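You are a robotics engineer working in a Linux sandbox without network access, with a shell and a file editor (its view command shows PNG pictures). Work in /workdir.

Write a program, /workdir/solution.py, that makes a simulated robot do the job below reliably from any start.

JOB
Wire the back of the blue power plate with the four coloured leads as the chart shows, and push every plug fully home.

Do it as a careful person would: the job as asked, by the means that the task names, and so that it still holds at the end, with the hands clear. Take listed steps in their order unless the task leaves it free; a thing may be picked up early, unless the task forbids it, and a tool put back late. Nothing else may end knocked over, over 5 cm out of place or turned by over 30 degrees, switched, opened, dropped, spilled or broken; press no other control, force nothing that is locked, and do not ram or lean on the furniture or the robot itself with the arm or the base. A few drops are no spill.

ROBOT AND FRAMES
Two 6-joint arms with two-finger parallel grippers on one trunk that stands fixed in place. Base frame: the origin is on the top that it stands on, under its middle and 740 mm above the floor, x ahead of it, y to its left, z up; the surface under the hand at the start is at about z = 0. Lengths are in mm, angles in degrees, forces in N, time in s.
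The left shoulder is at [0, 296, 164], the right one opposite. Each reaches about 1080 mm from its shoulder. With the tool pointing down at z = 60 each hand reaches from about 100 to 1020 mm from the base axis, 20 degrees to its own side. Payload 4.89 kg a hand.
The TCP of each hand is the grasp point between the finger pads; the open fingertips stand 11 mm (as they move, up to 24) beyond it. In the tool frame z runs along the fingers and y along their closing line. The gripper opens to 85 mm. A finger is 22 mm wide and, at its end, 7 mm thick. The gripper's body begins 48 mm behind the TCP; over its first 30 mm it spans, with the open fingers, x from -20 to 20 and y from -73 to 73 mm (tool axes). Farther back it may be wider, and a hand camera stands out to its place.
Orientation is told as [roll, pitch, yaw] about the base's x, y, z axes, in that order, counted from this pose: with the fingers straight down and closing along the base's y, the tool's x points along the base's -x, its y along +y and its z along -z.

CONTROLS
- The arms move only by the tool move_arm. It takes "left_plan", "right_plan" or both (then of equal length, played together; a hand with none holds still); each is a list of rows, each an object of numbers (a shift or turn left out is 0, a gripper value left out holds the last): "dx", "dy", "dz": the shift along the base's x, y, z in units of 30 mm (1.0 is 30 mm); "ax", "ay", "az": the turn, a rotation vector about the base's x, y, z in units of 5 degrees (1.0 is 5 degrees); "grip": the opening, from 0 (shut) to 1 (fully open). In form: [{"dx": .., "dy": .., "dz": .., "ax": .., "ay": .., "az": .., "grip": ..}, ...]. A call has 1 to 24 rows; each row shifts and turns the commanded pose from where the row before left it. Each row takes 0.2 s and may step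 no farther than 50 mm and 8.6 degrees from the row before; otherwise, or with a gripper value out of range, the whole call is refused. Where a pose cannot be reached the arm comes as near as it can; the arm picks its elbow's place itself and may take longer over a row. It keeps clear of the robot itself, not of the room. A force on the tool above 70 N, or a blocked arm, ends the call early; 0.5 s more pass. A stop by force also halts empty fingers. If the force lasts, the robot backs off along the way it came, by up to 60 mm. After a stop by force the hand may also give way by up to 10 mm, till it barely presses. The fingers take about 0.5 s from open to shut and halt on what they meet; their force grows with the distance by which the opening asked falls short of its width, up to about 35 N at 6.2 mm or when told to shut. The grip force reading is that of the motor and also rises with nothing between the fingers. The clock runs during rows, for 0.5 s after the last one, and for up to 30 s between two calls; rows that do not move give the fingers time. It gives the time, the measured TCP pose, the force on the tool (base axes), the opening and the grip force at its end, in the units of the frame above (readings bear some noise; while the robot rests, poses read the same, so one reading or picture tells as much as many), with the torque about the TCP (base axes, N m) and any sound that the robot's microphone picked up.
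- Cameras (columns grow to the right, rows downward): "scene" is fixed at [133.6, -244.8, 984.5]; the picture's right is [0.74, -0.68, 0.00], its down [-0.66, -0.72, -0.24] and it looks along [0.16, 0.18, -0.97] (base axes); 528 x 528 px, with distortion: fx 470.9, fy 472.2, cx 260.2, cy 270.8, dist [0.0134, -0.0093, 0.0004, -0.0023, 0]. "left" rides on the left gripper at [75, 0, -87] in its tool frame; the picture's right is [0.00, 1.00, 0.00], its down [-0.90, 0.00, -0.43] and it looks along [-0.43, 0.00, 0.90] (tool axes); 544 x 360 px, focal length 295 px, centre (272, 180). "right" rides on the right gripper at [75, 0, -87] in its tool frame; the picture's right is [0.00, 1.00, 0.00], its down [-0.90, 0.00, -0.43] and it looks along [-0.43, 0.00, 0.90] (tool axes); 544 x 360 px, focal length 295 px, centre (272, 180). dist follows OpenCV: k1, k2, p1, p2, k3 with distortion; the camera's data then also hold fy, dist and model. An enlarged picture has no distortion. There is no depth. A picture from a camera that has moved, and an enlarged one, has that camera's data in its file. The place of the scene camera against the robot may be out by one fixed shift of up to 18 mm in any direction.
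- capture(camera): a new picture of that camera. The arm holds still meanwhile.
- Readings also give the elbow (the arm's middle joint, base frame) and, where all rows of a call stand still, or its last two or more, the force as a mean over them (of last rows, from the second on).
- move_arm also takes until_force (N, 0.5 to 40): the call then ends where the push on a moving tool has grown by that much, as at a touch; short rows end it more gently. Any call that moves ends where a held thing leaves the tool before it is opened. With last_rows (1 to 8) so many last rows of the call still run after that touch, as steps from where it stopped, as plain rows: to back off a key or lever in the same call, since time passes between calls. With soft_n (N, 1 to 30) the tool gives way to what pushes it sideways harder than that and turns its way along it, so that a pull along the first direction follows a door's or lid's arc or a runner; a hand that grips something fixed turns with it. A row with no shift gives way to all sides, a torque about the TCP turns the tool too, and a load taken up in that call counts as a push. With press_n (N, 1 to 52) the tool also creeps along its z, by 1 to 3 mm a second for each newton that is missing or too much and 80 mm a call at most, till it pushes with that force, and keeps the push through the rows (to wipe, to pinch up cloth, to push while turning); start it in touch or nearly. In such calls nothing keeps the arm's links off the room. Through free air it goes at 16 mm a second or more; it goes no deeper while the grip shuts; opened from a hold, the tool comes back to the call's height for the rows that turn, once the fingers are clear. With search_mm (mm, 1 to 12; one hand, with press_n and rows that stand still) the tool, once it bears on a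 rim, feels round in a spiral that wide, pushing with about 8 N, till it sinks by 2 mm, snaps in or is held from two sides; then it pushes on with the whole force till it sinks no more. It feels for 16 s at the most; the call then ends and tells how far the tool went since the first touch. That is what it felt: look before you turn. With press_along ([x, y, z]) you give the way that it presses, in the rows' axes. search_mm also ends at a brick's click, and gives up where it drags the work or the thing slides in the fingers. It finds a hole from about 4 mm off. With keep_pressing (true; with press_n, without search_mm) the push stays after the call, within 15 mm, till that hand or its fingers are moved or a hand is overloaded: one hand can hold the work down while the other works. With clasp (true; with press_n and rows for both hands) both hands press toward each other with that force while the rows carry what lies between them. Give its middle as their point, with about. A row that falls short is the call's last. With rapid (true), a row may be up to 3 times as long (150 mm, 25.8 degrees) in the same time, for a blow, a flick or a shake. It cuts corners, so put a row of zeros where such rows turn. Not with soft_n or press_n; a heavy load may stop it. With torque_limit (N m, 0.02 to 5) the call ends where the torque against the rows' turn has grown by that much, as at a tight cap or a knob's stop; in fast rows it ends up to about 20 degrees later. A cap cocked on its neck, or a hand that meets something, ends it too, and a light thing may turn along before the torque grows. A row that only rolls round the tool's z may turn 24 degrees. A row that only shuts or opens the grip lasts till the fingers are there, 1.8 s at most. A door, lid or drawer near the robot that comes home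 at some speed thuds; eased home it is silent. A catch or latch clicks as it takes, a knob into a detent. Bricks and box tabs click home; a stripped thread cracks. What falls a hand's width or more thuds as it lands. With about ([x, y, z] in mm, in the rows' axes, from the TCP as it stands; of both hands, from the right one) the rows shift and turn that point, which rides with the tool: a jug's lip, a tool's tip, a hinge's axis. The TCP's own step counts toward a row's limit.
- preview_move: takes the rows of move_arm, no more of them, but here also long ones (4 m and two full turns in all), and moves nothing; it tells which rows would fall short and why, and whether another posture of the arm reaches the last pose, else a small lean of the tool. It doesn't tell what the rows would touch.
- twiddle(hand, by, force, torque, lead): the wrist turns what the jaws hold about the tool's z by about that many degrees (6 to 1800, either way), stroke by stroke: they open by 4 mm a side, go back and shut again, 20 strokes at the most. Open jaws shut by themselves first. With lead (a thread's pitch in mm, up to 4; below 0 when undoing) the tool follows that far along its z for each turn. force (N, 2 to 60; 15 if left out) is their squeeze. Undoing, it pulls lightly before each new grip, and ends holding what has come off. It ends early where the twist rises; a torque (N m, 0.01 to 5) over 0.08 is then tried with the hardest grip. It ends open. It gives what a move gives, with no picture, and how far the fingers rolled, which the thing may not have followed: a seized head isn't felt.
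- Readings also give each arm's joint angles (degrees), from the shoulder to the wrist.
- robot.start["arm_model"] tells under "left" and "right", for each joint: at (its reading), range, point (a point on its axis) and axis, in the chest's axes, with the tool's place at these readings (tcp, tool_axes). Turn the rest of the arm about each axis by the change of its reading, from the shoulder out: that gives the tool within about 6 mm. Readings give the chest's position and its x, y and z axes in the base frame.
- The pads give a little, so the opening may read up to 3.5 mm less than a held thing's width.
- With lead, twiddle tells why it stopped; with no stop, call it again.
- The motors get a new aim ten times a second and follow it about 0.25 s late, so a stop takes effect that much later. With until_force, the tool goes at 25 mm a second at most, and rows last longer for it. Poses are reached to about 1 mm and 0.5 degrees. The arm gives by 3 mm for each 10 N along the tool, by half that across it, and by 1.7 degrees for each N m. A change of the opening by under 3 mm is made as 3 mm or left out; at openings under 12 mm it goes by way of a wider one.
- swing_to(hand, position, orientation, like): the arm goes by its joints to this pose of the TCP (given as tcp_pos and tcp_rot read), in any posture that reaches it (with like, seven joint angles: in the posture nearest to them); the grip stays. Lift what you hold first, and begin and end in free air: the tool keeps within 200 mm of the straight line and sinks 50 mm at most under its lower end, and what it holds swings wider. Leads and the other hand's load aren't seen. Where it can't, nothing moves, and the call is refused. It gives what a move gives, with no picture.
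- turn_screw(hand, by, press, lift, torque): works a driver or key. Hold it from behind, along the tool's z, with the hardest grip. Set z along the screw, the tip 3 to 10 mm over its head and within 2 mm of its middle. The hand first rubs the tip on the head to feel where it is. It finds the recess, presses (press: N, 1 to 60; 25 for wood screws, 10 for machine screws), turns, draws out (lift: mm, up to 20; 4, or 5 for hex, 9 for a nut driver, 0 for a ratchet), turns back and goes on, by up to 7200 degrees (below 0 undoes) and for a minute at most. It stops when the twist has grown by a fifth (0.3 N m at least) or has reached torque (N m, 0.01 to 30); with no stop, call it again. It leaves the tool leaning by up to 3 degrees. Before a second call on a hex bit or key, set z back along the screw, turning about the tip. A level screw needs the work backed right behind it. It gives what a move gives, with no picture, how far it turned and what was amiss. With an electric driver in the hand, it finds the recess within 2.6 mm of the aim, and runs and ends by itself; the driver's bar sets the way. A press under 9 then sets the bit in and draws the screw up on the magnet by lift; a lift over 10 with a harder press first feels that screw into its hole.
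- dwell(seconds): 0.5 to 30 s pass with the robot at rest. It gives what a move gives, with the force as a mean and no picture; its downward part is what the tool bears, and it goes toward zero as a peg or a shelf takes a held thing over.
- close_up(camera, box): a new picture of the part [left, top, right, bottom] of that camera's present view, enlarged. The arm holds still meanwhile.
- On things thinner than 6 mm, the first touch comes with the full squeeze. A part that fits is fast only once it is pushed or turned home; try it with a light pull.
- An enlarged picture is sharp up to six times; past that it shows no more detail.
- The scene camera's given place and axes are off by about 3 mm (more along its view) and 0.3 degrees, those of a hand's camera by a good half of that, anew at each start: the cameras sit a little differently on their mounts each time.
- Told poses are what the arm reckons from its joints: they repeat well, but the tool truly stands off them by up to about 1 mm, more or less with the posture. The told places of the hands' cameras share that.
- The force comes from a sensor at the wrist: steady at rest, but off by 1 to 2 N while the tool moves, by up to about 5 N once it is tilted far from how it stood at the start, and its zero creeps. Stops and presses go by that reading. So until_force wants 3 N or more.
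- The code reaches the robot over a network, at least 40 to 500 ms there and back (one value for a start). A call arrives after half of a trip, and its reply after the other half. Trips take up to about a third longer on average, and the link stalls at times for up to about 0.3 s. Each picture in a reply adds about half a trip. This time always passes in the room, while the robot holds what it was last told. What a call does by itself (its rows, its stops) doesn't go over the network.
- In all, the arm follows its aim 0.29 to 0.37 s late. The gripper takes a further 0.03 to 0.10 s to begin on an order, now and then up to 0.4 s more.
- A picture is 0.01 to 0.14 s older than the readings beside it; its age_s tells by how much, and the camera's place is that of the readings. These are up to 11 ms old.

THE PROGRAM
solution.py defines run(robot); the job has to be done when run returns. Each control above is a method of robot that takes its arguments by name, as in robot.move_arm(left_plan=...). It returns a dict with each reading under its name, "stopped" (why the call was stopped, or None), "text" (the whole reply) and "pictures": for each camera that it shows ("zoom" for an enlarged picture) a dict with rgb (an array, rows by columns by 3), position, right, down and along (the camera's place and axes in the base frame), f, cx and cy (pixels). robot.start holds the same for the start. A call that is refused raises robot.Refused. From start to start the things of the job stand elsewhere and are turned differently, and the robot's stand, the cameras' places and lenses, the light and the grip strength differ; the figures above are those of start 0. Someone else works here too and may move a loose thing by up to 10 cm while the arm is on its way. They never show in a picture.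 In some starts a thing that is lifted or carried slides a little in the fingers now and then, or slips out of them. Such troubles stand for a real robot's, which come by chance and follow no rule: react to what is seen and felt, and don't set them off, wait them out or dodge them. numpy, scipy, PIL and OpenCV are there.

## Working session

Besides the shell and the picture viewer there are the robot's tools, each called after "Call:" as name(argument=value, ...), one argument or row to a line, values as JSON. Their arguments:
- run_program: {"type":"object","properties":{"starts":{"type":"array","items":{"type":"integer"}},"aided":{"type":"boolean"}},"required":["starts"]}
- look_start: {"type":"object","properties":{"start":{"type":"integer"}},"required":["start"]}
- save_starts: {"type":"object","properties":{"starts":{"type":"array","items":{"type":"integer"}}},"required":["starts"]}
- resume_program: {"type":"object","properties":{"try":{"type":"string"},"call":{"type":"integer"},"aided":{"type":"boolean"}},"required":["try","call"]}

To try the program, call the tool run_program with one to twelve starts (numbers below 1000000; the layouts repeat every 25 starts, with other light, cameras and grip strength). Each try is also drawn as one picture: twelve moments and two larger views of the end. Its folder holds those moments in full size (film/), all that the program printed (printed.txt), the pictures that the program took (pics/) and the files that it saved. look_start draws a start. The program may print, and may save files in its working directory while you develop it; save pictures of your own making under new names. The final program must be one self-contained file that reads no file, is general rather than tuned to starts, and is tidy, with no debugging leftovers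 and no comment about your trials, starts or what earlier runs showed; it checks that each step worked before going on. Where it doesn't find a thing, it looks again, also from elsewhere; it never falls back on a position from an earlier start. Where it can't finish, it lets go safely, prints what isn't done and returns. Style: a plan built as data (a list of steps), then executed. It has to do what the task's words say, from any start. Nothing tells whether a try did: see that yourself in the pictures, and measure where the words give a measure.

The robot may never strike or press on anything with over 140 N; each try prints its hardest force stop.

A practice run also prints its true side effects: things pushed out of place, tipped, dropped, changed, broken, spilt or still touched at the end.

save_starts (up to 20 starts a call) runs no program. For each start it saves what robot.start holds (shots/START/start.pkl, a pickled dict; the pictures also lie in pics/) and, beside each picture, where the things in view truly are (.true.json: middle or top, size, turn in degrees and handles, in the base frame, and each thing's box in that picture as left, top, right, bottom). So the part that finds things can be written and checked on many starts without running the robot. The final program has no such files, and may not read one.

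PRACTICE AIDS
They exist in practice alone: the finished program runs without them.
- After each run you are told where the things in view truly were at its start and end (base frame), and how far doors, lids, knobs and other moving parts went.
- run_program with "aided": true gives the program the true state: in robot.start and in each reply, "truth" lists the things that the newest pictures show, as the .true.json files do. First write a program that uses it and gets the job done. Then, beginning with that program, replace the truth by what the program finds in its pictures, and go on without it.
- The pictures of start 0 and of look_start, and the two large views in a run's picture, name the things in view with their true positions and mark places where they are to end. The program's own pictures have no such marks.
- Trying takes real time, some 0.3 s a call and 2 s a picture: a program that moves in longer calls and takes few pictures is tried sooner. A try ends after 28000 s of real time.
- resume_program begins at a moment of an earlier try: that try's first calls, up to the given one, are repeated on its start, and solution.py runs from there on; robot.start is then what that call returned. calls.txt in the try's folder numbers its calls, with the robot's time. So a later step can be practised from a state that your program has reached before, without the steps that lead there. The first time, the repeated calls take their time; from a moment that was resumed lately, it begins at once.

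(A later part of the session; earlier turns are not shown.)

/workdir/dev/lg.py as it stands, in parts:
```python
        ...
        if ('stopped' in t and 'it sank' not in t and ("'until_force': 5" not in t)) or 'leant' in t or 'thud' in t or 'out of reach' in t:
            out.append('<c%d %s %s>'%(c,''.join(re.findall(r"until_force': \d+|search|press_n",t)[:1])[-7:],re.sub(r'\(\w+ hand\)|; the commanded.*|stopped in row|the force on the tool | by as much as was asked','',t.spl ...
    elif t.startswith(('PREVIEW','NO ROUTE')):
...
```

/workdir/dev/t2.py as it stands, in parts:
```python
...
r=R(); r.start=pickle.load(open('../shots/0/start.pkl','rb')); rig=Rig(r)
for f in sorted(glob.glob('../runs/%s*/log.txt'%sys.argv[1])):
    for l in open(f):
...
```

Call:
run_program(
  starts=[267,270,257,266,260,259,262,255,252,253,273,274],
)

```text
start 267: the program ran to its end; ended at 3367 s after 1771 calls; force stops 0; side effects: none; picture: runs/034_start267/film.png
truly, at the start (base frame, mm): red lead middle [356.0, -365.0, 12.0]; red plug middle [446.0, -452.0, 8.0], turned -70.0 degrees; red plug middle [244.0, -312.0, 6.0], turned -119.0 degrees; green lead middle [278.0, -394.0, 9.0]; green plug middle [191.0, -521.0, 6.0], turned 87.0 degrees; yellow lead middle [193.0, -820.0, 20.0]; yellow plug middle [135.0, -775.0, 6.0], turned -1.0 degrees; yellow plug middle [197.0, -790.0, 6.0], turned -113.0 degrees; black lead middle [466.0, -685.0, 5.0]; black plug middle [464.0, -588.0, 7.0], turned 9.0 degrees; black plug middle [456.0, -651.0, 9.0], turned 41.0 degrees; light bulb middle [459.0, -141.0, 41.0], turned -90.0 degrees; fuse board leaflet middle [628.0, 224.0, 133.0], turned -90.0 degrees; shade ring middle [359.0, -176.0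, 8.0], turned -90.0 degrees; fuse board middle [334.0, 224.0, 35.0], turned -90.0 degrees; selector knob middle [265.0, -176.0, 11.0], turned -65.0 degrees
truly, at the end (base frame, mm): red lead middle [381.0, -435.0, 41.0]; red plug middle [369.0, -427.0, 54.0], turned 45.0 degrees; red plug middle [357.0, -504.0, 54.0], turned -73.0 degrees; green lead middle [327.0, -527.0, 75.0]; green plug middle [358.0, -588.0, 54.0], turned -76.0 degrees; green plug middle [339.0, -428.0, 54.0], turned -105.0 degrees; yellow lead middle [319.0, -551.0, 57.0]; yellow plug middle [322.0, -572.0, 54.0], turned 93.0 degrees; yellow plug middle [320.0, -505.0, 54.0], turned 148.0 degrees; black lead middle [296.0, -475.0, 83.0]; black plug middle [322.0, -604.0, 54.0], turned 57.0 degrees; black plug middle [305.0, -428.0, 54.0], turned 52.0 degrees; fuse board leaflet middle [628.0, 224.0, 133.0], turned -90.0 degrees

start 270: the program ran to its end; ended at 2091 s after 1351 calls; force stops 1, the hardest at 70 N; side effects: none; picture: runs/034_start270/film.png
truly, at the start (base frame, mm): red lead middle [329.0, 140.0, 5.0]; red plug middle [230.0, 165.0, 11.0], turned -82.0 degrees; red plug middle [423.0, 93.0, 7.0], turned -101.0 degrees; green lead middle [364.0, 252.0, 10.0]; green plug middle [300.0, 290.0, 6.0], turned 146.0 degrees; green plug middle [402.0, 152.0, 6.0], turned 161.0 degrees; yellow lead middle [295.0, -243.0, 12.0]; yellow plug middle [282.0, -162.0, 6.0], turned -124.0 degrees; yellow plug middle [288.0, -200.0, 6.0], turned 164.0 degrees; black lead middle [225.0, -112.0, 3.0]; black plug middle [298.0, -272.0, 6.0], turned 109.0 degrees; black plug middle [181.0, 42.0, 6.0], turned -89.0 degrees; wiring chart middle [638.0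, -49.0, 133.0], turned -78.0 degrees; light bulb middle [389.0, 389.0, 41.0], turned -79.0 degrees; clamped power plate middle [341.0, -2.0, 25.0], turned -79.0 degrees; shade ring middle [298.0, 336.0, 8.0], turned -79.0 degrees
truly, at the end (base frame, mm): red lead middle [337.0, 84.0, 70.0]; red plug middle [357.0, 91.0, 54.0], turned -96.0 degrees; red plug middle [356.0, 14.0, 54.0], turned 11.0 degrees; green lead middle [384.0, 37.0, 49.0]; green plug middle [325.0, 84.0, 54.0], turned -109.0 degrees; green plug middle [373.0, -69.0, 54.0], turned -93.0 degrees; yellow lead middle [288.0, -71.0, 32.0]; yellow plug middle [320.0, 6.0, 54.0], turned 151.0 degrees; yellow plug middle [334.0, -60.0, 54.0], turned 91.0 degrees; black lead middle [273.0, -26.0, 38.0]; black plug middle [292.0, 79.0, 54.0], turned 99.0 degrees; black plug middle [342.0, -92.0, 54.0], turned -164.0 degrees

start 257: the program ran to its end; ended at 2031 s after 1032 calls; force stops 0; side effects: none; picture: runs/034_start257/film.png
truly, at the start (base frame, mm): red lead middle [452.0, 150.0, 7.0]; red plug middle [471.0, 78.0, 7.0], turned 31.0 degrees; red plug middle [502.0, 219.0, 7.0], turned -57.0 degrees; green lead middle [400.0, 106.0, 8.0]; green plug middle [351.0, 187.0, 6.0], turned 136.0 degrees; yellow lead middle [513.0, -423.0, 5.0]; yellow plug middle [450.0, -383.0, 6.0], turned 29.0 degrees; yellow plug middle [511.0, -356.0, 6.0], turned -48.0 degrees; black lead middle [365.0, -206.0, 11.0]; black plug middle [494.0, -254.0, 6.0], turned -39.0 degrees; black plug middle [231.0, -140.0, 6.0], turned 165.0 degrees; wiring chart middle [631.0, -27.0, 133.0], turned -81.0 degrees; light bulb middle [403.0, 322.0, 41.0], turned -81.0 degrees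; shade ring middle [310.0, 271.0, 8.0], turned -81.0 degrees; cable bush middle [383.0, 410.0, 11.0], turned -81.0 degrees; lamp holder middle [307.0, 352.0, 24.0], turned -81.0 degrees
truly, at the end (base frame, mm): red lead middle [393.0, 2.0, 74.0]; red plug middle [363.0, 25.0, 54.0], turned -66.0 degrees; red plug middle [361.0, -52.0, 54.0], turned -36.0 degrees; green lead middle [409.0, -55.0, 44.0]; green plug middle [375.0, -135.0, 54.0], turned -66.0 degrees; green plug middle [332.0, 19.0, 54.0], turned -125.0 degrees; yellow lead middle [275.0, -97.0, 35.0]; yellow plug middle [337.0, -125.0, 54.0], turned 67.0 degrees; yellow plug middle [324.0, -58.0, 54.0], turned 87.0 degrees; black lead middle [271.0, -77.0, 39.0]; black plug middle [343.0, -156.0, 54.0], turned 43.0 degrees; black plug middle [298.0, 15.0, 54.0], turned 84.0 degrees

start 266: the program ran to its end; ended at 2081 s after 1149 calls; force stops 0; side effects: none; picture: runs/034_start266/film.png
truly, at the start (base frame, mm): red lead middle [426.0, 246.0, 17.0]; red plug middle [509.0, 197.0, 6.0], turned 158.0 degrees; red plug middle [340.0, 215.0, 6.0], turned -170.0 degrees; green lead middle [222.0, 64.0, 5.0]; green plug middle [220.0, -93.0, 6.0], turned 166.0 degrees; green plug middle [284.0, 203.0, 6.0], turned 175.0 degrees; yellow lead middle [426.0, -263.0, 17.0]; yellow plug middle [494.0, -204.0, 6.0], turned -54.0 degrees; yellow plug middle [373.0, -356.0, 6.0], turned -55.0 degrees; black lead middle [370.0, -6.0, 12.0]; black plug middle [245.0, -10.0, 7.0], turned 73.0 degrees; black plug middle [492.0, 14.0, 6.0], turned 63.0 degrees; wiring chart middle [643.0, -174.0, 133.0], turned -92.0 degrees; light bulb middle [484.0, 312.0, 41.0],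 turned -91.0 degrees; clamped power plate middle [356.0, -61.0, 25.0], turned -91.0 degrees; shade ring middle [383.0, 279.0, 8.0], turned -91.0 degrees
truly, at the end (base frame, mm): red lead middle [417.0, -22.0, 40.0]; red plug middle [391.0, 27.0, 54.0], turned -78.0 degrees; red plug middle [376.0, -49.0, 54.0], turned -79.0 degrees; green lead middle [400.0, -27.0, 57.0]; green plug middle [359.0, 26.0, 54.0], turned -136.0 degrees; green plug middle [374.0, -133.0, 54.0], turned -76.0 degrees; yellow lead middle [305.0, -72.0, 45.0]; yellow plug middle [338.0, -50.0, 54.0], turned 148.0 degrees; yellow plug middle [338.0, -117.0, 54.0], turned 84.0 degrees; black lead middle [290.0, -65.0, 49.0]; black plug middle [325.0, 28.0, 54.0], turned 78.0 degrees; black plug middle [339.0, -148.0, 54.0], turned 4.0 degrees

start 260: the program ran to its end; ended at 2653 s after 1387 calls; force stops 0; side effects: none; picture: runs/034_start260/film.png
truly, at the start (base frame, mm): red lead middle [310.0, -242.0, 23.0]; red plug middle [267.0, -165.0, 6.0], turned 170.0 degrees; red plug middle [240.0, -292.0, 6.0], turned -147.0 degrees; green lead middle [299.0, -299.0, 5.0]; green plug middle [370.0, -175.0, 6.0], turned 96.0 degrees; green plug middle [174.0, -375.0, 6.0], turned -170.0 degrees; yellow lead middle [94.0, -735.0, 4.0]; yellow plug middle [83.0, -706.0, 7.0], turned -66.0 degrees; yellow plug middle [189.0, -736.0, 6.0], turned 42.0 degrees; black lead middle [358.0, -623.0, 9.0]; black plug middle [253.0, -741.0, 7.0], turned -114.0 degrees; black plug middle [394.0, -528.0, 6.0], turned 24.0 degrees; light bulb middle [451.0, -91.0, 41.0], turned -96.0 degrees; cable bush middle [455.0, -1.0, 11.0], turned -96.0 degrees; lamp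 holder middle [366.0, -37.0, 24.0], turned -96.0 degrees; cable bush middle [462.0, 59.0, 11.0], turned -96.0 degrees
truly, at the end (base frame, mm): red lead middle [372.0, -430.0, 34.0]; red plug middle [313.0, -442.0, 54.0], turned -112.0 degrees; red plug middle [334.0, -368.0, 54.0], turned 176.0 degrees; green lead middle [324.0, -382.0, 59.0]; green plug middle [303.0, -524.0, 54.0], turned 9.0 degrees; green plug middle [303.0, -364.0, 54.0], turned -66.0 degrees; yellow lead middle [293.0, -457.0, 49.0]; yellow plug middle [277.0, -437.0, 54.0], turned -2.0 degrees; yellow plug middle [270.0, -506.0, 54.0], turned 81.0 degrees; black lead middle [260.0, -472.0, 61.0]; black plug middle [267.0, -538.0, 54.0], turned 133.0 degrees; black plug middle [269.0, -361.0, 54.0], turned 98.0 degrees; fuse board leaflet middle [657.0, 255.0, 133.0], turned -96.0 degrees

start 259: the program ran to its end; ended at 2201 s after 1124 calls; force stops 0; side effects: none; picture: runs/034_start259/film.png
truly, at the start (base frame, mm): red lead middle [381.0, 93.0, 22.0]; red plug middle [317.0, 35.0, 6.0], turned 5.0 degrees; red plug middle [449.0, 163.0, 6.0], turned 21.0 degrees; green lead middle [244.0, 104.0, 3.0]; green plug middle [250.0, 195.0, 6.0], turned 3.0 degrees; green plug middle [171.0, 28.0, 6.0], turned -32.0 degrees; yellow lead middle [298.0, -363.0, 29.0]; yellow plug middle [325.0, -383.0, 6.0], turned -68.0 degrees; yellow plug middle [215.0, -389.0, 6.0], turned 4.0 degrees; black lead middle [207.0, -96.0, 4.0]; black plug middle [192.0, -44.0, 6.0], turned 110.0 degrees; black plug middle [170.0, -68.0, 6.0], turned 24.0 degrees; wiring chart middle [610.0, -78.0, 133.0], turned -100.0 degrees; light bulb middle [490.0, 266.0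, 41.0], turned -98.0 degrees; clamped power plate middle [366.0, -108.0, 25.0], turned -106.0 degrees; shade ring middle [386.0, 245.0, 8.0], turned -98.0 degrees
truly, at the end (base frame, mm): red lead middle [433.0, -100.0, 38.0]; red plug middle [388.0, -101.0, 54.0], turned -96.0 degrees; red plug middle [422.0, -33.0, 54.0], turned -175.0 degrees; green lead middle [395.0, -75.0, 68.0]; green plug middle [390.0, -23.0, 54.0], turned 90.0 degrees; green plug middle [365.0, -181.0, 54.0], turned -56.0 degrees; yellow lead middle [313.0, -76.0, 40.0]; yellow plug middle [352.0, -91.0, 54.0], turned 58.0 degrees; yellow plug middle [335.0, -157.0, 54.0], turned 52.0 degrees; black lead middle [298.0, -75.0, 36.0]; black plug middle [359.0, -14.0, 54.0], turned 56.0 degrees; black plug middle [327.0, -187.0, 54.0], turned 38.0 degrees; cable bush middle [506.0, 415.0, 11.0], turned -98.0 degrees

start 262: the program ran to its end; ended at 1762 s after 1070 calls; force stops 0; side effects: none; picture: runs/034_start262/film.png
truly, at the start (base frame, mm): red lead middle [373.0, 122.0, 21.0]; red plug middle [369.0, 70.0, 6.0], turned -100.0 degrees; red plug middle [383.0, 199.0, 6.0], turned 68.0 degrees; green lead middle [512.0, 122.0, 11.0]; green plug middle [508.0, -9.0, 6.0], turned -93.0 degrees; green plug middle [529.0, 163.0, 7.0], turned -63.0 degrees; yellow lead middle [265.0, -429.0, 6.0]; yellow plug middle [271.0, -369.0, 6.0], turned -2.0 degrees; yellow plug middle [170.0, -399.0, 6.0], turned 116.0 degrees; black lead middle [433.0, -146.0, 28.0]; black plug middle [489.0, -171.0, 6.0], turned 34.0 degrees; black plug middle [462.0, -107.0, 6.0], turned 75.0 degrees; light bulb middle [475.0, 284.0, 41.0], turned -91.0 degrees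; wiring chart middle [644.0, -87.0, 133.0], turned -92.0 degrees; shade ring middle [374.0, 250.0, 8.0], turned -91.0 degrees; lamp holder middle [386.0, 330.0, 24.0], turned -91.0 degrees
truly, at the end (base frame, mm): red lead middle [386.0, -61.0, 48.0]; red plug middle [355.0, -88.0, 54.0], turned -60.0 degrees; red plug middle [372.0, -13.0, 54.0], turned -91.0 degrees; green lead middle [369.0, -79.0, 66.0]; green plug middle [353.0, -172.0, 54.0], turned -92.0 degrees; green plug middle [340.0, -13.0, 54.0], turned -136.0 degrees; yellow lead middle [346.0, -92.0, 48.0]; yellow plug middle [317.0, -155.0, 54.0], turned 64.0 degrees; yellow plug middle [319.0, -86.0, 54.0], turned -32.0 degrees; black lead middle [265.0, -132.0, 25.0]; black plug middle [317.0, -188.0, 54.0], turned 142.0 degrees; black plug middle [306.0, -11.0, 54.0], turned 91.0 degrees; fuse board leaflet middle [650.0, 645.0, 133.0], turned -91.0 degrees

start 255: the program ran to its end; ended at 2917 s after 1496 calls; force stops 0; side effects: none; picture: runs/034_start255/film.png
truly, at the start (base frame, mm): red lead middle [236.0, 131.0, 14.0]; red plug middle [261.0, 201.0, 6.0], turned -125.0 degrees; red plug middle [265.0, 161.0, 6.0], turned -31.0 degrees; green lead middle [306.0, 138.0, 24.0]; green plug middle [355.0, 190.0, 7.0], turned 70.0 degrees; green plug middle [230.0, 174.0, 6.0], turned 70.0 degrees; yellow lead middle [269.0, -290.0, 7.0]; yellow plug middle [277.0, -240.0, 6.0], turned -139.0 degrees; yellow plug middle [276.0, -282.0, 6.0], turned 74.0 degrees; black lead middle [154.0, -183.0, 3.0]; black plug middle [178.0, -289.0, 7.0], turned -169.0 degrees; wiring chart middle [629.0, -46.0, 133.0], turned -82.0 degrees; light bulb middle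 [410.0, 303.0, 41.0], turned -82.0 degrees; clamped power plate middle [343.0, -85.0, 25.0], turned -82.0 degrees; shade ring middle [316.0, 254.0, 8.0], turned -82.0 degrees; lamp holder middle [315.0, 335.0, 24.0], turned -82.0 degrees
truly, at the end (base frame, mm): red lead middle [386.0, -12.0, 58.0]; red plug middle [362.0, -71.0, 54.0], turned -67.0 degrees; red plug middle [366.0, 6.0, 54.0], turned -68.0 degrees; green lead middle [343.0, -74.0, 71.0]; green plug middle [372.0, -155.0, 54.0], turned -96.0 degrees; green plug middle [334.0, 2.0, 54.0], turned -36.0 degrees; yellow lead middle [281.0, -114.0, 31.0]; yellow plug middle [324.0, -76.0, 54.0], turned 82.0 degrees; yellow plug middle [335.0, -144.0, 54.0], turned 130.0 degrees; black lead middle [292.0, -120.0, 53.0]; black plug middle [339.0, -175.0, 54.0], turned 53.0 degrees; black plug middle [300.0, -3.0, 54.0], turned 81.0 degrees; fuse board leaflet middle [527.0, 687.0, 133.0], turned -82.0 degrees

start 252: the program ran to its end; ended at 2548 s after 1247 calls; force stops 0; side effects: none; picture: runs/034_start252/film.png
truly, at the start (base frame, mm): red lead middle [255.0, 75.0, 5.0]; red plug middle [301.0, 105.0, 6.0], turned -23.0 degrees; red plug middle [311.0, 67.0, 6.0], turned 104.0 degrees; green lead middle [553.0, -141.0, 19.0]; green plug middle [503.0, -140.0, 6.0], turned -101.0 degrees; green plug middle [497.0, -250.0, 6.0], turned 27.0 degrees; yellow lead middle [335.0, -364.0, 18.0]; yellow plug middle [293.0, -331.0, 6.0], turned 19.0 degrees; yellow plug middle [297.0, -375.0, 6.0], turned -144.0 degrees; black lead middle [338.0, -366.0, 11.0]; black plug middle [227.0, -350.0, 6.0], turned -161.0 degrees; black plug middle [301.0, -462.0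, 6.0], turned -135.0 degrees; light bulb middle [463.0, 200.0, 41.0], turned -85.0 degrees; shade ring middle [367.0, 157.0, 8.0], turned -85.0 degrees; clamped power plate middle [374.0, -183.0, 25.0], turned -85.0 degrees; wiring chart middle [667.0, -196.0, 133.0], turned -86.0 degrees
truly, at the end (base frame, mm): red lead middle [405.0, -148.0, 72.0]; red plug middle [393.0, -170.0, 54.0], turned -100.0 degrees; red plug middle [401.0, -93.0, 54.0], turned -78.0 degrees; green lead middle [417.0, -152.0, 59.0]; green plug middle [400.0, -254.0, 54.0], turned -100.0 degrees; green plug middle [367.0, -96.0, 54.0], turned 137.0 degrees; yellow lead middle [320.0, -196.0, 36.0]; yellow plug middle [362.0, -240.0, 54.0], turned 81.0 degrees; yellow plug middle [355.0, -174.0, 54.0], turned 137.0 degrees; black lead middle [312.0, -200.0, 36.0]; black plug middle [366.0, -273.0, 54.0], turned 155.0 degrees; black plug middle [335.0, -98.0, 54.0], turned 88.0 degrees

start 253: the program ran to its end; ended at 1919 s after 932 calls; force stops 0; side effects: none; picture: runs/034_start253/film.png
truly, at the start (base frame, mm): red lead middle [173.0, -4.0, 6.0]; red plug middle [168.0, -103.0, 6.0], turned -98.0 degrees; red plug middle [181.0, -26.0, 9.0], turned -179.0 degrees; green lead middle [497.0, 93.0, 14.0]; green plug middle [524.0, 106.0, 9.0], turned 50.0 degrees; green plug middle [435.0, 43.0, 6.0], turned -159.0 degrees; yellow lead middle [82.0, -235.0, 5.0]; yellow plug middle [86.0, -113.0, 6.0], turned 42.0 degrees; yellow plug middle [125.0, -286.0, 6.0], turned -23.0 degrees; black lead middle [331.0, -399.0, 18.0]; black plug middle [297.0, -363.0, 6.0], turned -70.0 degrees; black plug middle [237.0, -385.0, 6.0], turned 0.0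 degrees; wiring chart middle [567.0, -154.0, 133.0], turned -100.0 degrees; light bulb middle [450.0, 248.0, 41.0], turned -98.0 degrees; shade ring middle [346.0, 227.0, 8.0], turned -98.0 degrees; cable bush middle [457.0, 338.0, 11.0], turned -98.0 degrees
truly, at the end (base frame, mm): red lead middle [351.0, -81.0, 33.0]; red plug middle [313.0, -30.0, 54.0], turned -85.0 degrees; red plug middle [288.0, -104.0, 54.0], turned -84.0 degrees; green lead middle [320.0, -85.0, 63.0]; green plug middle [276.0, -187.0, 54.0], turned -84.0 degrees; green plug middle [281.0, -25.0, 54.0], turned -54.0 degrees; yellow lead middle [204.0, -146.0, 29.0]; yellow plug middle [251.0, -98.0, 54.0], turned 66.0 degrees; yellow plug middle [243.0, -166.0, 54.0], turned 65.0 degrees; black lead middle [184.0, -95.0, 39.0]; black plug middle [239.0, -197.0, 54.0], turned 36.0 degrees; black plug middle [248.0, -21.0, 54.0], turned 83.0 degrees; fuse board leaflet middle [666.0, 588.0, 133.0], turned -98.0 degrees

start 273: the program ran to its end; ended at 1971 s after 1125 calls; force stops 0; side effects: none; picture: runs/034_start273/film.png
truly, at the start (base frame, mm): red lead middle [157.0, -11.0, 13.0]; red plug middle [131.0, -127.0, 10.0], turned -175.0 degrees; red plug middle [205.0, 102.0, 6.0], turned 92.0 degrees; green lead middle [159.0, -109.0, 4.0]; green plug middle [160.0, 31.0, 6.0], turned 49.0 degrees; green plug middle [215.0, -119.0, 6.0], turned -71.0 degrees; yellow lead middle [448.0, -338.0, 7.0]; yellow plug middle [441.0, -377.0, 7.0], turned -176.0 degrees; yellow plug middle [475.0, -260.0, 6.0], turned 54.0 degrees; black lead middle [323.0, -150.0, 33.0]; black plug middle [237.0, -217.0, 6.0], turned 102.0 degrees; black plug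 middle [455.0, -139.0, 6.0], turned 23.0 degrees; wiring chart middle [638.0, -107.0, 133.0], turned -86.0 degrees; clamped power plate middle [347.0, -118.0, 25.0], turned -85.0 degrees
truly, at the end (base frame, mm): red lead middle [374.0, -93.0, 62.0]; red plug middle [372.0, -28.0, 54.0], turned -73.0 degrees; red plug middle [363.0, -106.0, 54.0], turned 139.0 degrees; green lead middle [376.0, -100.0, 54.0]; green plug middle [373.0, -189.0, 54.0], turned -114.0 degrees; green plug middle [338.0, -31.0, 54.0], turned 126.0 degrees; yellow lead middle [327.0, -132.0, 60.0]; yellow plug middle [335.0, -175.0, 54.0], turned 81.0 degrees; yellow plug middle [328.0, -109.0, 54.0], turned 154.0 degrees; black lead middle [295.0, -125.0, 61.0]; black plug middle [306.0, -34.0, 54.0], turned 85.0 degrees; black plug middle [339.0, -207.0, 54.0], turned 20.0 degrees

start 274: the program ran to its end; ended at 2187 s after 1105 calls; force stops 0; side effects: none; picture: runs/034_start274/film.png
truly, at the start (base frame, mm): red lead middle [206.0, -68.0, 12.0]; red plug middle [246.0, -135.0, 6.0], turned -140.0 degrees; red plug middle [257.0, 39.0, 6.0], turned 45.0 degrees; green lead middle [426.0, 65.0, 4.0]; green plug middle [292.0, 133.0, 6.0], turned 145.0 degrees; green plug middle [471.0, -70.0, 6.0], turned -40.0 degrees; yellow lead middle [252.0, -370.0, 12.0]; yellow plug middle [291.0, -294.0, 6.0], turned -160.0 degrees; yellow plug middle [296.0, -335.0, 6.0], turned 170.0 degrees; black lead middle [479.0, -379.0, 5.0]; black plug middle [437.0, -398.0, 6.0], turned -35.0 degrees; black plug middle [387.0, -422.0, 6.0], turned 6.0 degrees; wiring chart middle [662.0, -155.0, 133.0], turned -85.0 degrees; light bulb middle [457.0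, 244.0, 41.0], turned -85.0 degrees; clamped power plate middle [374.0, -146.0, 25.0], turned -86.0 degrees; shade ring middle [360.0, 201.0, 8.0], turned -85.0 degrees
truly, at the end (base frame, mm): red lead middle [442.0, -112.0, 45.0]; red plug middle [392.0, -133.0, 54.0], turned -101.0 degrees; red plug middle [401.0, -56.0, 54.0], turned -85.0 degrees; green lead middle [375.0, -110.0, 50.0]; green plug middle [367.0, -58.0, 54.0], turned 78.0 degrees; green plug middle [398.0, -216.0, 54.0], turned -67.0 degrees; yellow lead middle [311.0, -153.0, 34.0]; yellow plug middle [355.0, -135.0, 54.0], turned 42.0 degrees; yellow plug middle [361.0, -203.0, 54.0], turned 88.0 degrees; black lead middle [311.0, -158.0, 41.0]; black plug middle [365.0, -235.0, 54.0], turned -41.0 degrees; black plug middle [335.0, -61.0, 54.0], turned 84.0 degrees; fuse board leaflet middle [597.0, 621.0, 133.0], turned -85.0 degrees
```

```bash
cd /workdir/dev; cat ../runs/034*/printed.txt; grep -h SETBACK ../runs/034*/log.txt | cut -d' ' -f4- | sed 's/.*SETBACK//' | sort | uniq -c | sort -rn; python3 lg.py '034*' | grep -o -E "^034_start[0-9]+|DIRECT.{0,170}" | cut -c1-200; grep -E "leant|thud|RETRACE|LOST|passed its limit|pop" ../runs/034*/log.txt | sed -E 's/\[[^]]*\]//g; s/..\/runs\///' | cut -c1-170
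```

```text
     18  the lead could only be laid in a handier place
     12  the lead is caught
     11  the plug cannot be handed over
      6  the fingers did not close on the cord
      5  the plug that is held out is not in sight
      4  the plug stood proud
      3  the lead slipped out of the fingers
      1  the other hand is in the way
034_start252
034_start253
034_start255
034_start257
DIRECT! t40 o23 s15} o12.6 switchIN135 ins(-0,0,-0)S pr-1.0(+0.9)  pr-0.5  pr-0.7 
034_start259
034_start260
034_start262
034_start266
DIRECT! t19 o23 s0} o12.1 socketN180 ins(-0,1,0)S pr0.2  pr-0.0  pr0.2 
034_start267
DIRECT! t43 o23 s30} o12.5 socketN-120 ins(1,-0,-0)S pr-0.2 
034_start270
DIRECT! t9 o23 s45} o12.5 switchIN60 <c698 rce': 9 12.5  5 : passed its limit at 70 N (the readings are from after the stop)> !c700 laid right [-200. 145. 40.] 12.0 !c702 the l
DIRECT! t15 o23 s45} o12.0 switchIN120 <c757 rce': 9 12.0  17 : changed> <c758 ce': 20 12.0  8 : the held thing left the tool> !c760 laid left [-200. 145. 40.] 11.5 !c762 the l
034_start273
DIRECT! t11 o23 s15} o12.5 socketL-105 ins(-0,2,-0)S pr0.8(+1.7)  pr-0.4  pr2.2 !seen84:0.78,z-0.5 
034_start274
034_start252/log.txt:2145.2 c1042 w2958    mv r 6    F   o 84.8 heard: thud
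034_start252/log.txt:2335.5 c1144 w3178    mv r 9    F   o 12.0 heard: pop
034_start255/log.txt:2440.6 c1236 w3215    mv l 22 {'until_force': 9}   F   o 0.0 heard: thud stopped in row 6 (left hand): the held thing left the tool; the commanded po
034_start259/log.txt: 153.6 c107 w190    mv r 24 {'until_force': 9}   F   o 4.0 the right upper arm leant on something, up to 9 N stopped in row 9 (right hand): the force
034_start259/log.txt: 163.3 c108 w207    mv r 19 {'until_force': 20}   F   o 4.0 the right upper arm leant on something, up to 7 N
034_start260/log.txt:1351.9 c717 w1788    mv r 12    F   o 84.8 heard: thud
034_start260/log.txt:1494.1 c787 w2026    mv r 12    F   o 85.2 heard: thud
034_start267/log.txt:1964.2 c1055 w2969    mv r 12 {'until_force': 9}   F   o 2.0 heard: thud
034_start267/log.txt:3044.4 c1601 w5001    mv r 9    F   o 12.0 heard: pop
034_start270/log.txt:1087.1 c698 w1536    mv r 24 {'until_force': 9}   F   o 12.5 stopped in row 5 (right hand): the force on the tool passed its limit at 70 N (the readi
034_start270/log.txt:1926.0 c1239 w2943    mv l 10    F   o 12.0 heard: pop
034_start274/log.txt:1981.9 c1005 w2746    mv r 9    F   o 11.9 heard: pop
```

```bash
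cd /workdir/dev; grep -E " c(10[6-9]) " ../runs/034_start259/log.txt | cut -c1-200; python3 lg.py '034*' -q | grep -E "caught|other hand|^034" | sed -E 's/^(034_start[0-9]+).*/\1/; s/ex[0-9]+:[^ ]* //g' | cut -c1-420
```

```text
 143.2 c106 w174    mv r 1  [344.2, -389.9, 24.5] [-0.1, 0.6, -18.2] F [-0.3, 0.1, 0.5] [0.07, -0.04, -0.02] o 4.0
 143.2 c106 w174 pinched [0.31 0.3  0.09] 4.0
 153.6 c107 w190    mv r 24 {'until_force': 9} [229.6, -386.4, 192.3] [-0.1, 7.6, -18.2] F [2.3, -1.8, 1.5] [0.0, -0.02, -0.01] o 4.0 the right upper arm leant on something, up to 9 N stopped in row 9
 163.3 c108 w207    mv r 19 {'until_force': 20} [343.1, -389.0, 44.1] [0.1, 1.0, -18.1] F [-0.6, -0.2, 0.0] [0.03, -0.09, -0.01] o 4.0 the right upper arm leant on something, up to 7 N
 184.8 c109 w246    mv r 18 {'until_force': 11} [534.7, -11.5, 167.0] [-0.3, 0.6, -17.6] F [-3.7, -6.0, -3.6] [-0.14, 0.0, 0.1] o 4.3 stopped in row 17 (right hand): the force on the tool changed by a
 184.8 c109 w246 tug 70 0 [-139.  135.  167.] [-171.  143.  174.]
034_start252
c980 GREEN2: {R p7.0 [-34 171] cord43 t2 o14 m7.0 [-50 110] s30} o1.6 held247:0.81[13,5,7,-9,-29,27] <c1035 rce': 9 1.6  11 : changed> !c1038 laid right [220. 100. 40.] 1.6 !c1040 the lead is caught 
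034_start253
034_start255
c955 RED2: {L p5.1 [11 128] cord-28 t8 m3.2 [-0 110] s0} o0.7 <c1001 rce': 9 0.7  6 : changed> <c1003 rce': 9 0.7  5 : changed> !c1004 laid left [-8. 104. 45.] 0.7 !c1006 the lead is caught 
c1006 RED2: {L p5.9 [19 130] cord-22 t14 m3.6 [-0 110] s15} o1.7 <c1064 rce': 9 1.7  5 : changed> !c1067 laid left [-220. 115. 40.] 1.7 !c1069 the lead is caught 
034_start257
034_start259
c587 RED2: {R p7.0 [44 134] cord-46 t13 m5.3 [50 55] s-15} o1.6 <c631 rce': 9 1.6  23 : changed> !c635 laid right [-200. 55. 40.] 1.6 !c637 the lead is caught 
c828 GREEN2: {L p8.0 [-184 105] cord24 t32 m5.7 [-150 110] s0} o1.2 <c878 rce': 9 1.2  9 : changed> !c881 laid left [200. 130. 40.] 1.2 !c883 the lead is caught 
c883 GREEN2: {R p2.0 [189 135] PIN23 t0 m5.6 [50 110] s0} o4.0 <c936  11.5  1 : the held thing left the tool> s0 inletE-45 <c941 rce': 9 12.1  7 : changed> <c944 rce': 9 11.5  19 : changed> !c948 laid left [37. 105. 113.] 12.1 !c950 the lead is caught 
034_start260
034_start262
034_start266
c259 BLACK1: {L p0.0 [-80 131] PIN22 t0 m2.8 [-50 110] s0} o4.0 <c324 rce': 9 4.0  12 : changed> !c327 tug 70 1 [-261. 124. 270.] [-261. 124. 270.] !c328 tug -70 2 [239. 162. 206.] [239. 162. 206.] P(-40,130) <c329 rce': 9 4.0  13 : changed> !c331 tug 70 1 [-259. 175. 228.] [-259. 175. 228.] <c332 ce': 11 4.0  17 : changed> !c332 tug -70 0 [180. 92. 323.] [185. 90. 327.] !c334 tug 70 1 [-259. 175. 228.] [-259. 175. 2
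034_start267
c259 YELLOW2: {R p7.3 [161 -115] PIN22 t14 o14 m12.9 [0 55] s-30} o4.1 TW94 s-30 switchOUT150 NRr !c312 laid left [-17. 58. 168.] 12.0 !c314 the other hand is in the way 
c1271 GREEN2: {R p3.2 [-185 112] PIN-22 t15 o14 m8.3 [-150 110] s-15} o4.1 held333:0.73[0,2,-1,11,-3,1] TW-111 s-15 inletE-120 NRr U337/1:r0.00 ins(-1,1,3)S pr2.6(+2.2)  pr2.2 !seen338:0.78,z1.3 !c1376 straightened 25.0 U342/3:g0.74 !c1391 unwind 45.0 U346/3:g0.72 !c1404 sweep 50 -40 1 U350/3:g0.85 !c1418 unwind -30.0 <c1419 rce': 9 12.0  14 : changed> !c1420 laid right [-160. 85. 40.] 12.0 !c1422 the lead is caught 
034_start270
c641 RED2: {R p2.2 [-199 191] DIRECT! t9 o23 s45} o12.5 switchIN60 <c698 rce': 9 12.5  5 : passed its limit at 70 N (the readings are from after the stop)> !c700 laid right [-200. 145. 40.] 12.0 !c702 the lead is caught 
c702 RED2: {L p1.7 [-199 159] DIRECT! t15 o23 s45} o12.0 switchIN120 <c757 rce': 9 12.0  17 : changed> <c758 ce': 20 12.0  8 : the held thing left the tool> !c760 laid left [-200. 145. 40.] 11.5 !c762 the lead is caught 
034_start273
c343 BLACK1: {L p1.0 [35 108] PIN22 t0 m1.8 [-100 110] s0} o4.1 <c401 rce': 9 4.1  16 : changed> <c404 ce': 11 4.1  12 : changed> !c404 tug 70 0 [-218. 145. 184.] [-288. 162. 206.] !c406 tug -70 1 [168. 108. 303.] [168. 108. 303.] <c407 ce': 11 4.1  15 : changed> !c407 tug 70 0 [-222. 155. 219.] [-288. 162. 206.] !c409 tug -70 1 [168. 108. 303.] [168. 108. 303.] !c410 tug 35 2 [-169. 314. 288.] [-169. 314. 288.] P(60
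034_start274
```

```bash
cd /workdir/dev; f() { grep -E " c($2) " ../runs/$1/log.txt | sed -E 's/; the commanded.*//; s/the force on the tool//' | cut -c1-200; echo; }; f 034_start270 "69[0-9]|70[0-2]|75[4-9]"; f 034_start267 "30[5-9]|31[0-2]"; f 034_start260 "71[2-7]|78[2-7]"; f 034_start252 "103[5-9]|104[0-2]"; python3 lg.py 034_start270 560 860
```

```text
1075.8 c690 w1515    mv r 24  [485.6, 243.0, 185.8] [-6.6, 2.6, 59.1] F [0.0, -0.3, 0.8] [0.05, 0.0, 0.03] o 23.2
1077.1 c691 w1515    mv r 3  [486.0, 242.3, 86.9] [-8.9, 3.1, 58.9] F [0.7, -0.3, 1.1] [0.06, 0.12, -0.01] o 23.2
1077.1 c693 w1516    view 169 right [439.1  188.33 179.23] [ 0.32  0.26 -0.91] 860
1077.1 c693 w1516 before grip [169] red 0.75 [0.91 0.25 0.72 0.97] d [ 0.17  0.07 -0.06] [-0.13 -0.54 -0.3 ]
1078.7 c694 w1517    mv r 3  [490.2, 237.7, 51.3] [-8.9, 3.1, 58.9] F [-0.2, -0.4, 0.8] [0.06, -0.02, 0.03] o 23.2
1080.2 c695 w1519    mv r 3 {'until_force': 7} [491.5, 236.4, 36.0] [-8.8, 3.1, 59.4] F [0.6, -0.2, 0.8] [0.04, 0.11, 0.01] o 23.2
1081.3 c696 w1520    mv r 2 {'until_force': 7} [491.6, 236.3, 37.7] [-9.0, 3.6, 58.9] F [-0.3, -0.9, 1.1] [0.15, -0.03, 0.02] o 23.2
1082.4 c697 w1523    mv r 1  [491.7, 236.3, 37.9] [-9.0, 3.6, 58.9] F [0.7, -0.5, 1.4] [0.11, 0.03, 0.0] o 12.5
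1082.4 c697 w1523 pinched [-0.18 -0.25  0.95] 12.5
1082.4 c697 w1523 deliver switch IN 60
1087.1 c698 w1536    mv r 24 {'until_force': 9} [490.7, 221.3, 121.9] [-8.9, 1.2, 56.0] F [0.7, -0.8, 0.4] [0.08, 0.03, 0.01] o 12.5 stopped in row 5 (right hand):  passed its limit at 70 N (the readi
1091.5 c699 w1548    mv r 9 {'until_force': 20} [492.4, 237.2, 45.3] [-8.8, 3.1, 59.1] F [-1.3, 1.3, -0.5] [0.09, 0.08, -0.01] o 12.0
1102.8 c700 w1578    mv r 15 {'until_force': 9} [445.5, 221.2, 39.8] [-0.1, -0.2, 59.4] F [-0.1, -0.2, 0.8] [0.02, 0.03, 0.02] o 12.0
1102.8 c700 w1578 laid right [-200.  145.   40.] 12.0
1103.9 c701 w1580    mv r 1  [445.6, 221.2, 39.8] [-0.1, -0.2, 59.3] F [0.1, -0.1, 1.1] [0.02, 0.02, 0.01] o 44.0
1106.0 c702 w1582    mv r 7  [445.3, 221.2, 140.6] [-0.1, -0.2, 59.3] F [0.1, -0.6, 0.6] [0.09, 0.02, -0.03] o 44.0
1106.0 c702 w1582 SETBACK the lead is caught
1106.0 c702 w1582 STEP connect plug 2 of the red lead
1161.3 c754 w1641    mv l 3  [469.8, 230.9, 50.8] [14.9, 3.5, 85.1] F [-0.7, -0.3, -0.5] [0.04, -0.09, -0.01] o 23.7
1162.8 c755 w1643    mv l 3 {'until_force': 7} [466.0, 229.2, 35.7] [14.9, 3.5, 85.6] F [0.1, 0.1, 0.2] [0.01, 0.01, -0.02] o 23.7
1164.0 c756 w1645    mv l 1  [466.1, 229.3, 36.0] [14.9, 3.5, 85.6] F [-1.4, 0.1, 0.6] [0.02, -0.02, -0.03] o 12.0
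1164.0 c756 w1645 pinched [-0.4  -0.09  0.15] 12.0
1164.0 c756 w1645 deliver switch IN 120
1179.2 c757 w1689    mv l 22 {'until_force': 9} [415.3, 21.6, 151.2] [3.8, -34.7, 48.6] F [-1.5, 0.6, 0.3] [-0.11, -0.16, -0.12] o 12.0 stopped in row 17 (left hand):  changed by as much as was asked
1183.6 c758 w1701    mv l 24 {'until_force': 20} [484.2, 48.4, 150.0] [7.0, -23.0, 59.2] F [-0.7, 0.9, -0.8] [-0.07, -0.09, -0.04] o 12.0 stopped in row 8 (left hand): the held thing left the tool
1189.4 c759 w1717    mv l 24 {'until_force': 9} [459.9, 151.6, 149.8] [2.8, -9.3, -74.6] F [-1.0, -0.3, -0.4] [-0.02, -0.18, 0.0] o 11.5

 565.9 c306 w785    mv l 15  [414.8, -435.2, 246.8] [-39.6, 10.8, -1.0] F [1.3, 0.3, 0.4] [0.06, 0.08, -0.09] o 22.8
 568.0 c308 w789    mv l 5  [403.1, -483.1, 191.1] [-39.6, 10.8, -1.0] F [2.1, 1.0, 0.2] [-0.04, 0.18, -0.13] o 22.8
 570.2 c309 w794    mv l 4 {'until_force': 6} [398.0, -499.5, 170.3] [-39.9, 10.5, -0.6] F [1.0, 0.3, 0.4] [0.08, 0.05, -0.06] o 22.8
 571.5 c310 w797    mv l 1  [398.1, -499.5, 170.5] [-39.9, 10.4, -0.6] F [1.7, 0.3, 1.2] [0.01, 0.1, -0.09] o 12.0
 571.5 c310 w797 received -30 12.0
 572.8 c311 w800    mv r 1  [398.2, -544.2, 152.2] [23.3, 34.7, -66.3] F [0.3, 0.7, -1.6] [0.04, -0.05, 0.04] o 18.8
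 575.1 c312 w802    mv r 7  [383.1, -608.1, 228.3] [23.2, 34.7, -66.3] F [0.8, 1.2, -2.3] [0.04, -0.01, 0.06] o 18.8
 575.1 c312 w802 deliver switch OUT 150
 575.1 c312 w810 NO ROUTE right [ 382.82 -608.12  226.51] [-337.61 -812.73  424.27]
 575.1 c312 w819 NO ROUTE right [ 382.82 -608.12  226.51] [-337.61 -812.73  424.27]
 575.1 c312 w827 NO ROUTE right [ 382.82 -608.12  226.51] [-337.61 -812.73  424.27]
 575.1 c312 w835 NO ROUTE right [ 382.82 -608.12  226.51] [-337.61 -812.73  424.27]
 575.1 c312 w844 NO ROUTE right [ 382.82 -608.12  226.51] [-337.61 -812.73  424.27]
 575.1 c312 w853 NO ROUTE right [ 382.82 -608.12  226.51] [-337.61 -812.73  424.27]
 575.1 c312 w853 laid left [-17.  58. 168.] 12.0

1341.6 c712 w1766    mv r 13 {'until_force': 20} [391.1, -549.5, 129.3] [87.1, 5.4, -8.7] F [2.2, 4.0, 2.5] [-0.36, 0.07, 0.27] o 2.0
1344.1 c713 w1772    mv r 3 {'until_force': 5} [391.3, -549.7, 94.3] [87.1, 5.4, -8.7] F [2.6, 4.0, 2.1] [-0.3, 0.08, 0.32] o 2.0
1344.1 c713 w1772 laid right [ 88. 108.  94.] 2.0
1345.7 c714 w1775    mv r 1  [391.3, -549.7, 94.3] [87.1, 5.4, -8.7] F [2.7, 4.2, 2.1] [-0.3, 0.07, 0.34] o 44.8
1348.0 c715 w1780    mv r 7  [376.5, -648.6, 99.7] [87.1, 5.4, -8.7] F [2.5, 4.8, 1.7] [-0.24, 0.08, 0.3] o 44.8
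1348.0 c715 w1780 SETBACK the plug that is held out is not in sight
1348.0 c715 w1780 STEP connect plug 2 of the black lead
1351.9 c717 w1788    mv r 12  [388.5, -690.0, 308.6] [0.0, 25.3, -0.2] F [-0.2, 1.5, -0.4] [-0.19, 0.06, 0.07] o 84.8 heard: thud
1481.8 c782 w1993    mv r 13 {'until_force': 20} [386.5, -554.8, 144.8] [67.0, 68.3, -31.4] F [3.0, 3.0, 1.6] [-0.26, 0.13, 0.37] o 1.6
1485.9 c783 w2002    mv r 5 {'until_force': 5} [386.3, -555.2, 70.0] [67.0, 68.3, -31.5] F [2.9, 3.5, 1.8] [-0.31, 0.15, 0.36] o 1.6
1485.9 c783 w2002 laid right [ 92. 103.  70.] 1.6
1487.9 c784 w2009    mv r 1  [386.3, -555.2, 70.0] [67.0, 68.3, -31.5] F [2.9, 3.1, 1.7] [-0.28, 0.13, 0.36] o 44.4
1490.2 c785 w2016    mv r 7  [369.7, -652.3, 83.9] [67.0, 68.3, -31.5] F [3.0, 3.9, 1.0] [-0.19, 0.12, 0.35] o 44.4
1490.2 c785 w2016 SETBACK the plug cannot be handed over
1490.2 c785 w2016 STEP push home the plug of inlet N
1494.1 c787 w2026    mv r 12  [389.4, -690.1, 308.8] [-0.2, 25.7, 0.0] F [-0.2, 1.4, 0.0] [-0.17, 0.01, 0.06] o 85.2 heard: thud

2114.9 c1035 w2899    mv r 11 {'until_force': 9} [420.4, -28.9, 153.5] [-17.3, 22.5, 170.6] F [-0.7, -2.8, -0.7] [-0.13, 0.04, -0.03] o 1.6 stopped in row 11 (right hand):  changed by as much as was a
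2119.9 c1036 w2910    mv r 11 {'until_force': 20} [432.4, -116.6, 159.8] [-30.2, 5.7, 148.7] F [-0.6, 0.1, 0.6] [-0.08, -0.06, 0.03] o 1.6
2132.0 c1037 w2933    mv r 24 {'until_force': 9} [490.2, -383.1, 150.4] [-1.1, 0.2, 21.1] F [0.1, -0.1, -0.9] [0.01, -0.01, -0.03] o 1.6
2138.1 c1038 w2946    mv r 7 {'until_force': 9} [492.7, -394.0, 39.7] [0.0, -0.2, 15.4] F [-0.4, -0.3, 0.0] [0.05, -0.07, -0.01] o 1.6
2138.1 c1038 w2946 laid right [220. 100.  40.] 1.6
2139.7 c1039 w2949    mv r 1  [492.7, -393.9, 39.8] [0.1, -0.2, 15.4] F [-0.2, 0.2, 0.0] [0.0, -0.03, -0.02] o 44.0
2142.2 c1040 w2953    mv r 7  [492.5, -393.9, 140.1] [0.1, -0.3, 15.4] F [-0.1, 0.4, -0.6] [-0.02, -0.01, -0.03] o 44.0
2142.2 c1040 w2953 SETBACK the lead is caught
2142.2 c1040 w2953 STEP connect plug 2 of the green lead
2145.2 c1042 w2958    mv r 6  [513.8, -405.1, 308.7] [0.0, 25.2, 0.5] F [-0.3, -0.8, -0.1] [0.11, -0.06, -0.14] o 84.8 heard: thud

034_start270 ex137:0.80(8,131,11)~ {L p3.0 [8 131] PIN22 t2 LAY} o4.0 !c592 laid left [40. 115. 40.] 4.0 
c594 RED2: ex150:0.80(31,137,10)~ {L p3.7 [32 137] PIN22 t0 LAY} o4.0 !c639 laid left [-200. 145. 40.] 4.0 
c641 RED2: ex163:0.56(-198,191,12)~ ex166:0.71(-198,191,12)~ {R p2.2 [-199 191] DIRECT! t9 o23 s45} o12.5 switchIN60 <c698 rce': 9 12.5  5 : passed its limit at 70 N (the readings are from after the stop)> !c700 laid right [-200. 145. 40.] 12.0 !c702 the lead is caught 
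c702 RED2: ex179:0.64(-199,158,11)~ ex182:0.74(-199,158,12)~ {L p1.7 [-199 159] DIRECT! t15 o23 s45} o12.0 switchIN120 <c757 rce': 9 12.0  17 : changed> <c758 ce': 20 12.0  8 : the held thing left the tool> !c760 laid left [-200. 145. 40.] 11.5 !c762 the lead is caught 
c762 RED2: ex195:0.68(-184,157,9) {R p3.4 [-185 157] PIN22 t10 m3.9 [-100 110] s0} o0.8 <c810 rce': 9 0.0  22 : the held thing left the tool> !c810 laid right [-79. 108. 150.] 0.0 !c812 the lead slipped out of the fingers  pr-0.5  ex208:0.67(-169,157,8) {L p5.9 [-169 157] PIN-23 t1 m5.5 [-100 110] s-15}
```

```bash
cd /workdir/dev && ls && wc -l m*.py && cat build.py && cat sub.py
```

```text
build.py
d1.py
d2.py
d3.py
d4.py
dev_trace.py
e.py
lg.py
lg.sh
lint.py
load.py
m1_geom.py
m2_arm.py
m3_view.py
m4_plug.py
m5_hand.py
m6_plate.py
m7_survey.py
m80_rig.py
m81_plan.py
m85_bench.py
m87_choose.py
m90_job.py
mv.py
old
ov.py
pr.py
q.py
q1.py
q2.py
q3.py
q4.py
q5.py
q6.py
rp.py
se1.py
se2.py
show.py
sp.py
sub.py
sv.py
t1.py
t10.py
t11.py
t12.py
t13.py
t2.py
t3.py
t4.py
t5.py
t6.py
t7.py
t8.py
t9.py
t_kin.py
t_plate0.py
t_plate1.py
t_plug.py
t_plug2.py
tools.py
top.py
tw.py
un.py
un2.py
un3.py
x1.py
x2.py
   159 m1_geom.py
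    66 m2_arm.py
   103 m3_view.py
   193 m4_plug.py
   375 m5_hand.py
    82 m6_plate.py
   244 m7_survey.py
   108 m80_rig.py
   200 m81_plan.py
   198 m85_bench.py
   287 m87_choose.py
   446 m90_job.py
    13 mv.py
  2474 total
import glob,sys,re
src=''.join(open(f).read() for f in sorted(glob.glob('/workdir/dev/m[0-9]*_*.py')))
args=sys.argv[1:]
if 'final' in args:
    src=''.join(l for l in src.splitlines(True) if not l.rstrip().endswith('#D'))
    src=re.sub(r'\n{4,}','\n\n\n',src)
else:
    for a in args:
        if a.endswith('.py'): src+=open(a).read()
    src+=open('/workdir/dev/dev_trace.py').read()
    for a in args:
        if ':' in a:
            import base64; r,c=a.split(':')
            src+='import base64 as _b\n_state["resume"]=_pickle.loads(_b.b64decode(%r)); _state["calls"]=%s\n'%(base64.b64encode(open('/workdir/runs/%s/state%s.pkl'%(r,c),'rb').read()),c)
compile(src,'solution.py','exec')
open('/workdir/solution.py','w').write(src); print(len(src.splitlines()),'lines')
def sub(f,a,b):
    f='/workdir/dev/'+f; s=open(f).read(); assert s.count(a)==1,(f,a[:60],s.count(a)); open(f,'w').write(s.replace(a,b))
def cut(f,a,b,new):
    """replace from the start of a up to (not including) b"""
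    f='/workdir/dev/'+f; s=open(f).read(); assert s.count(a)==1,(f,a[:60],s.count(a)); i=s.index(a); j=s.index(b,i+1) if b else len(s); open(f,'w').write(s[:i]+new+s[j:])
```

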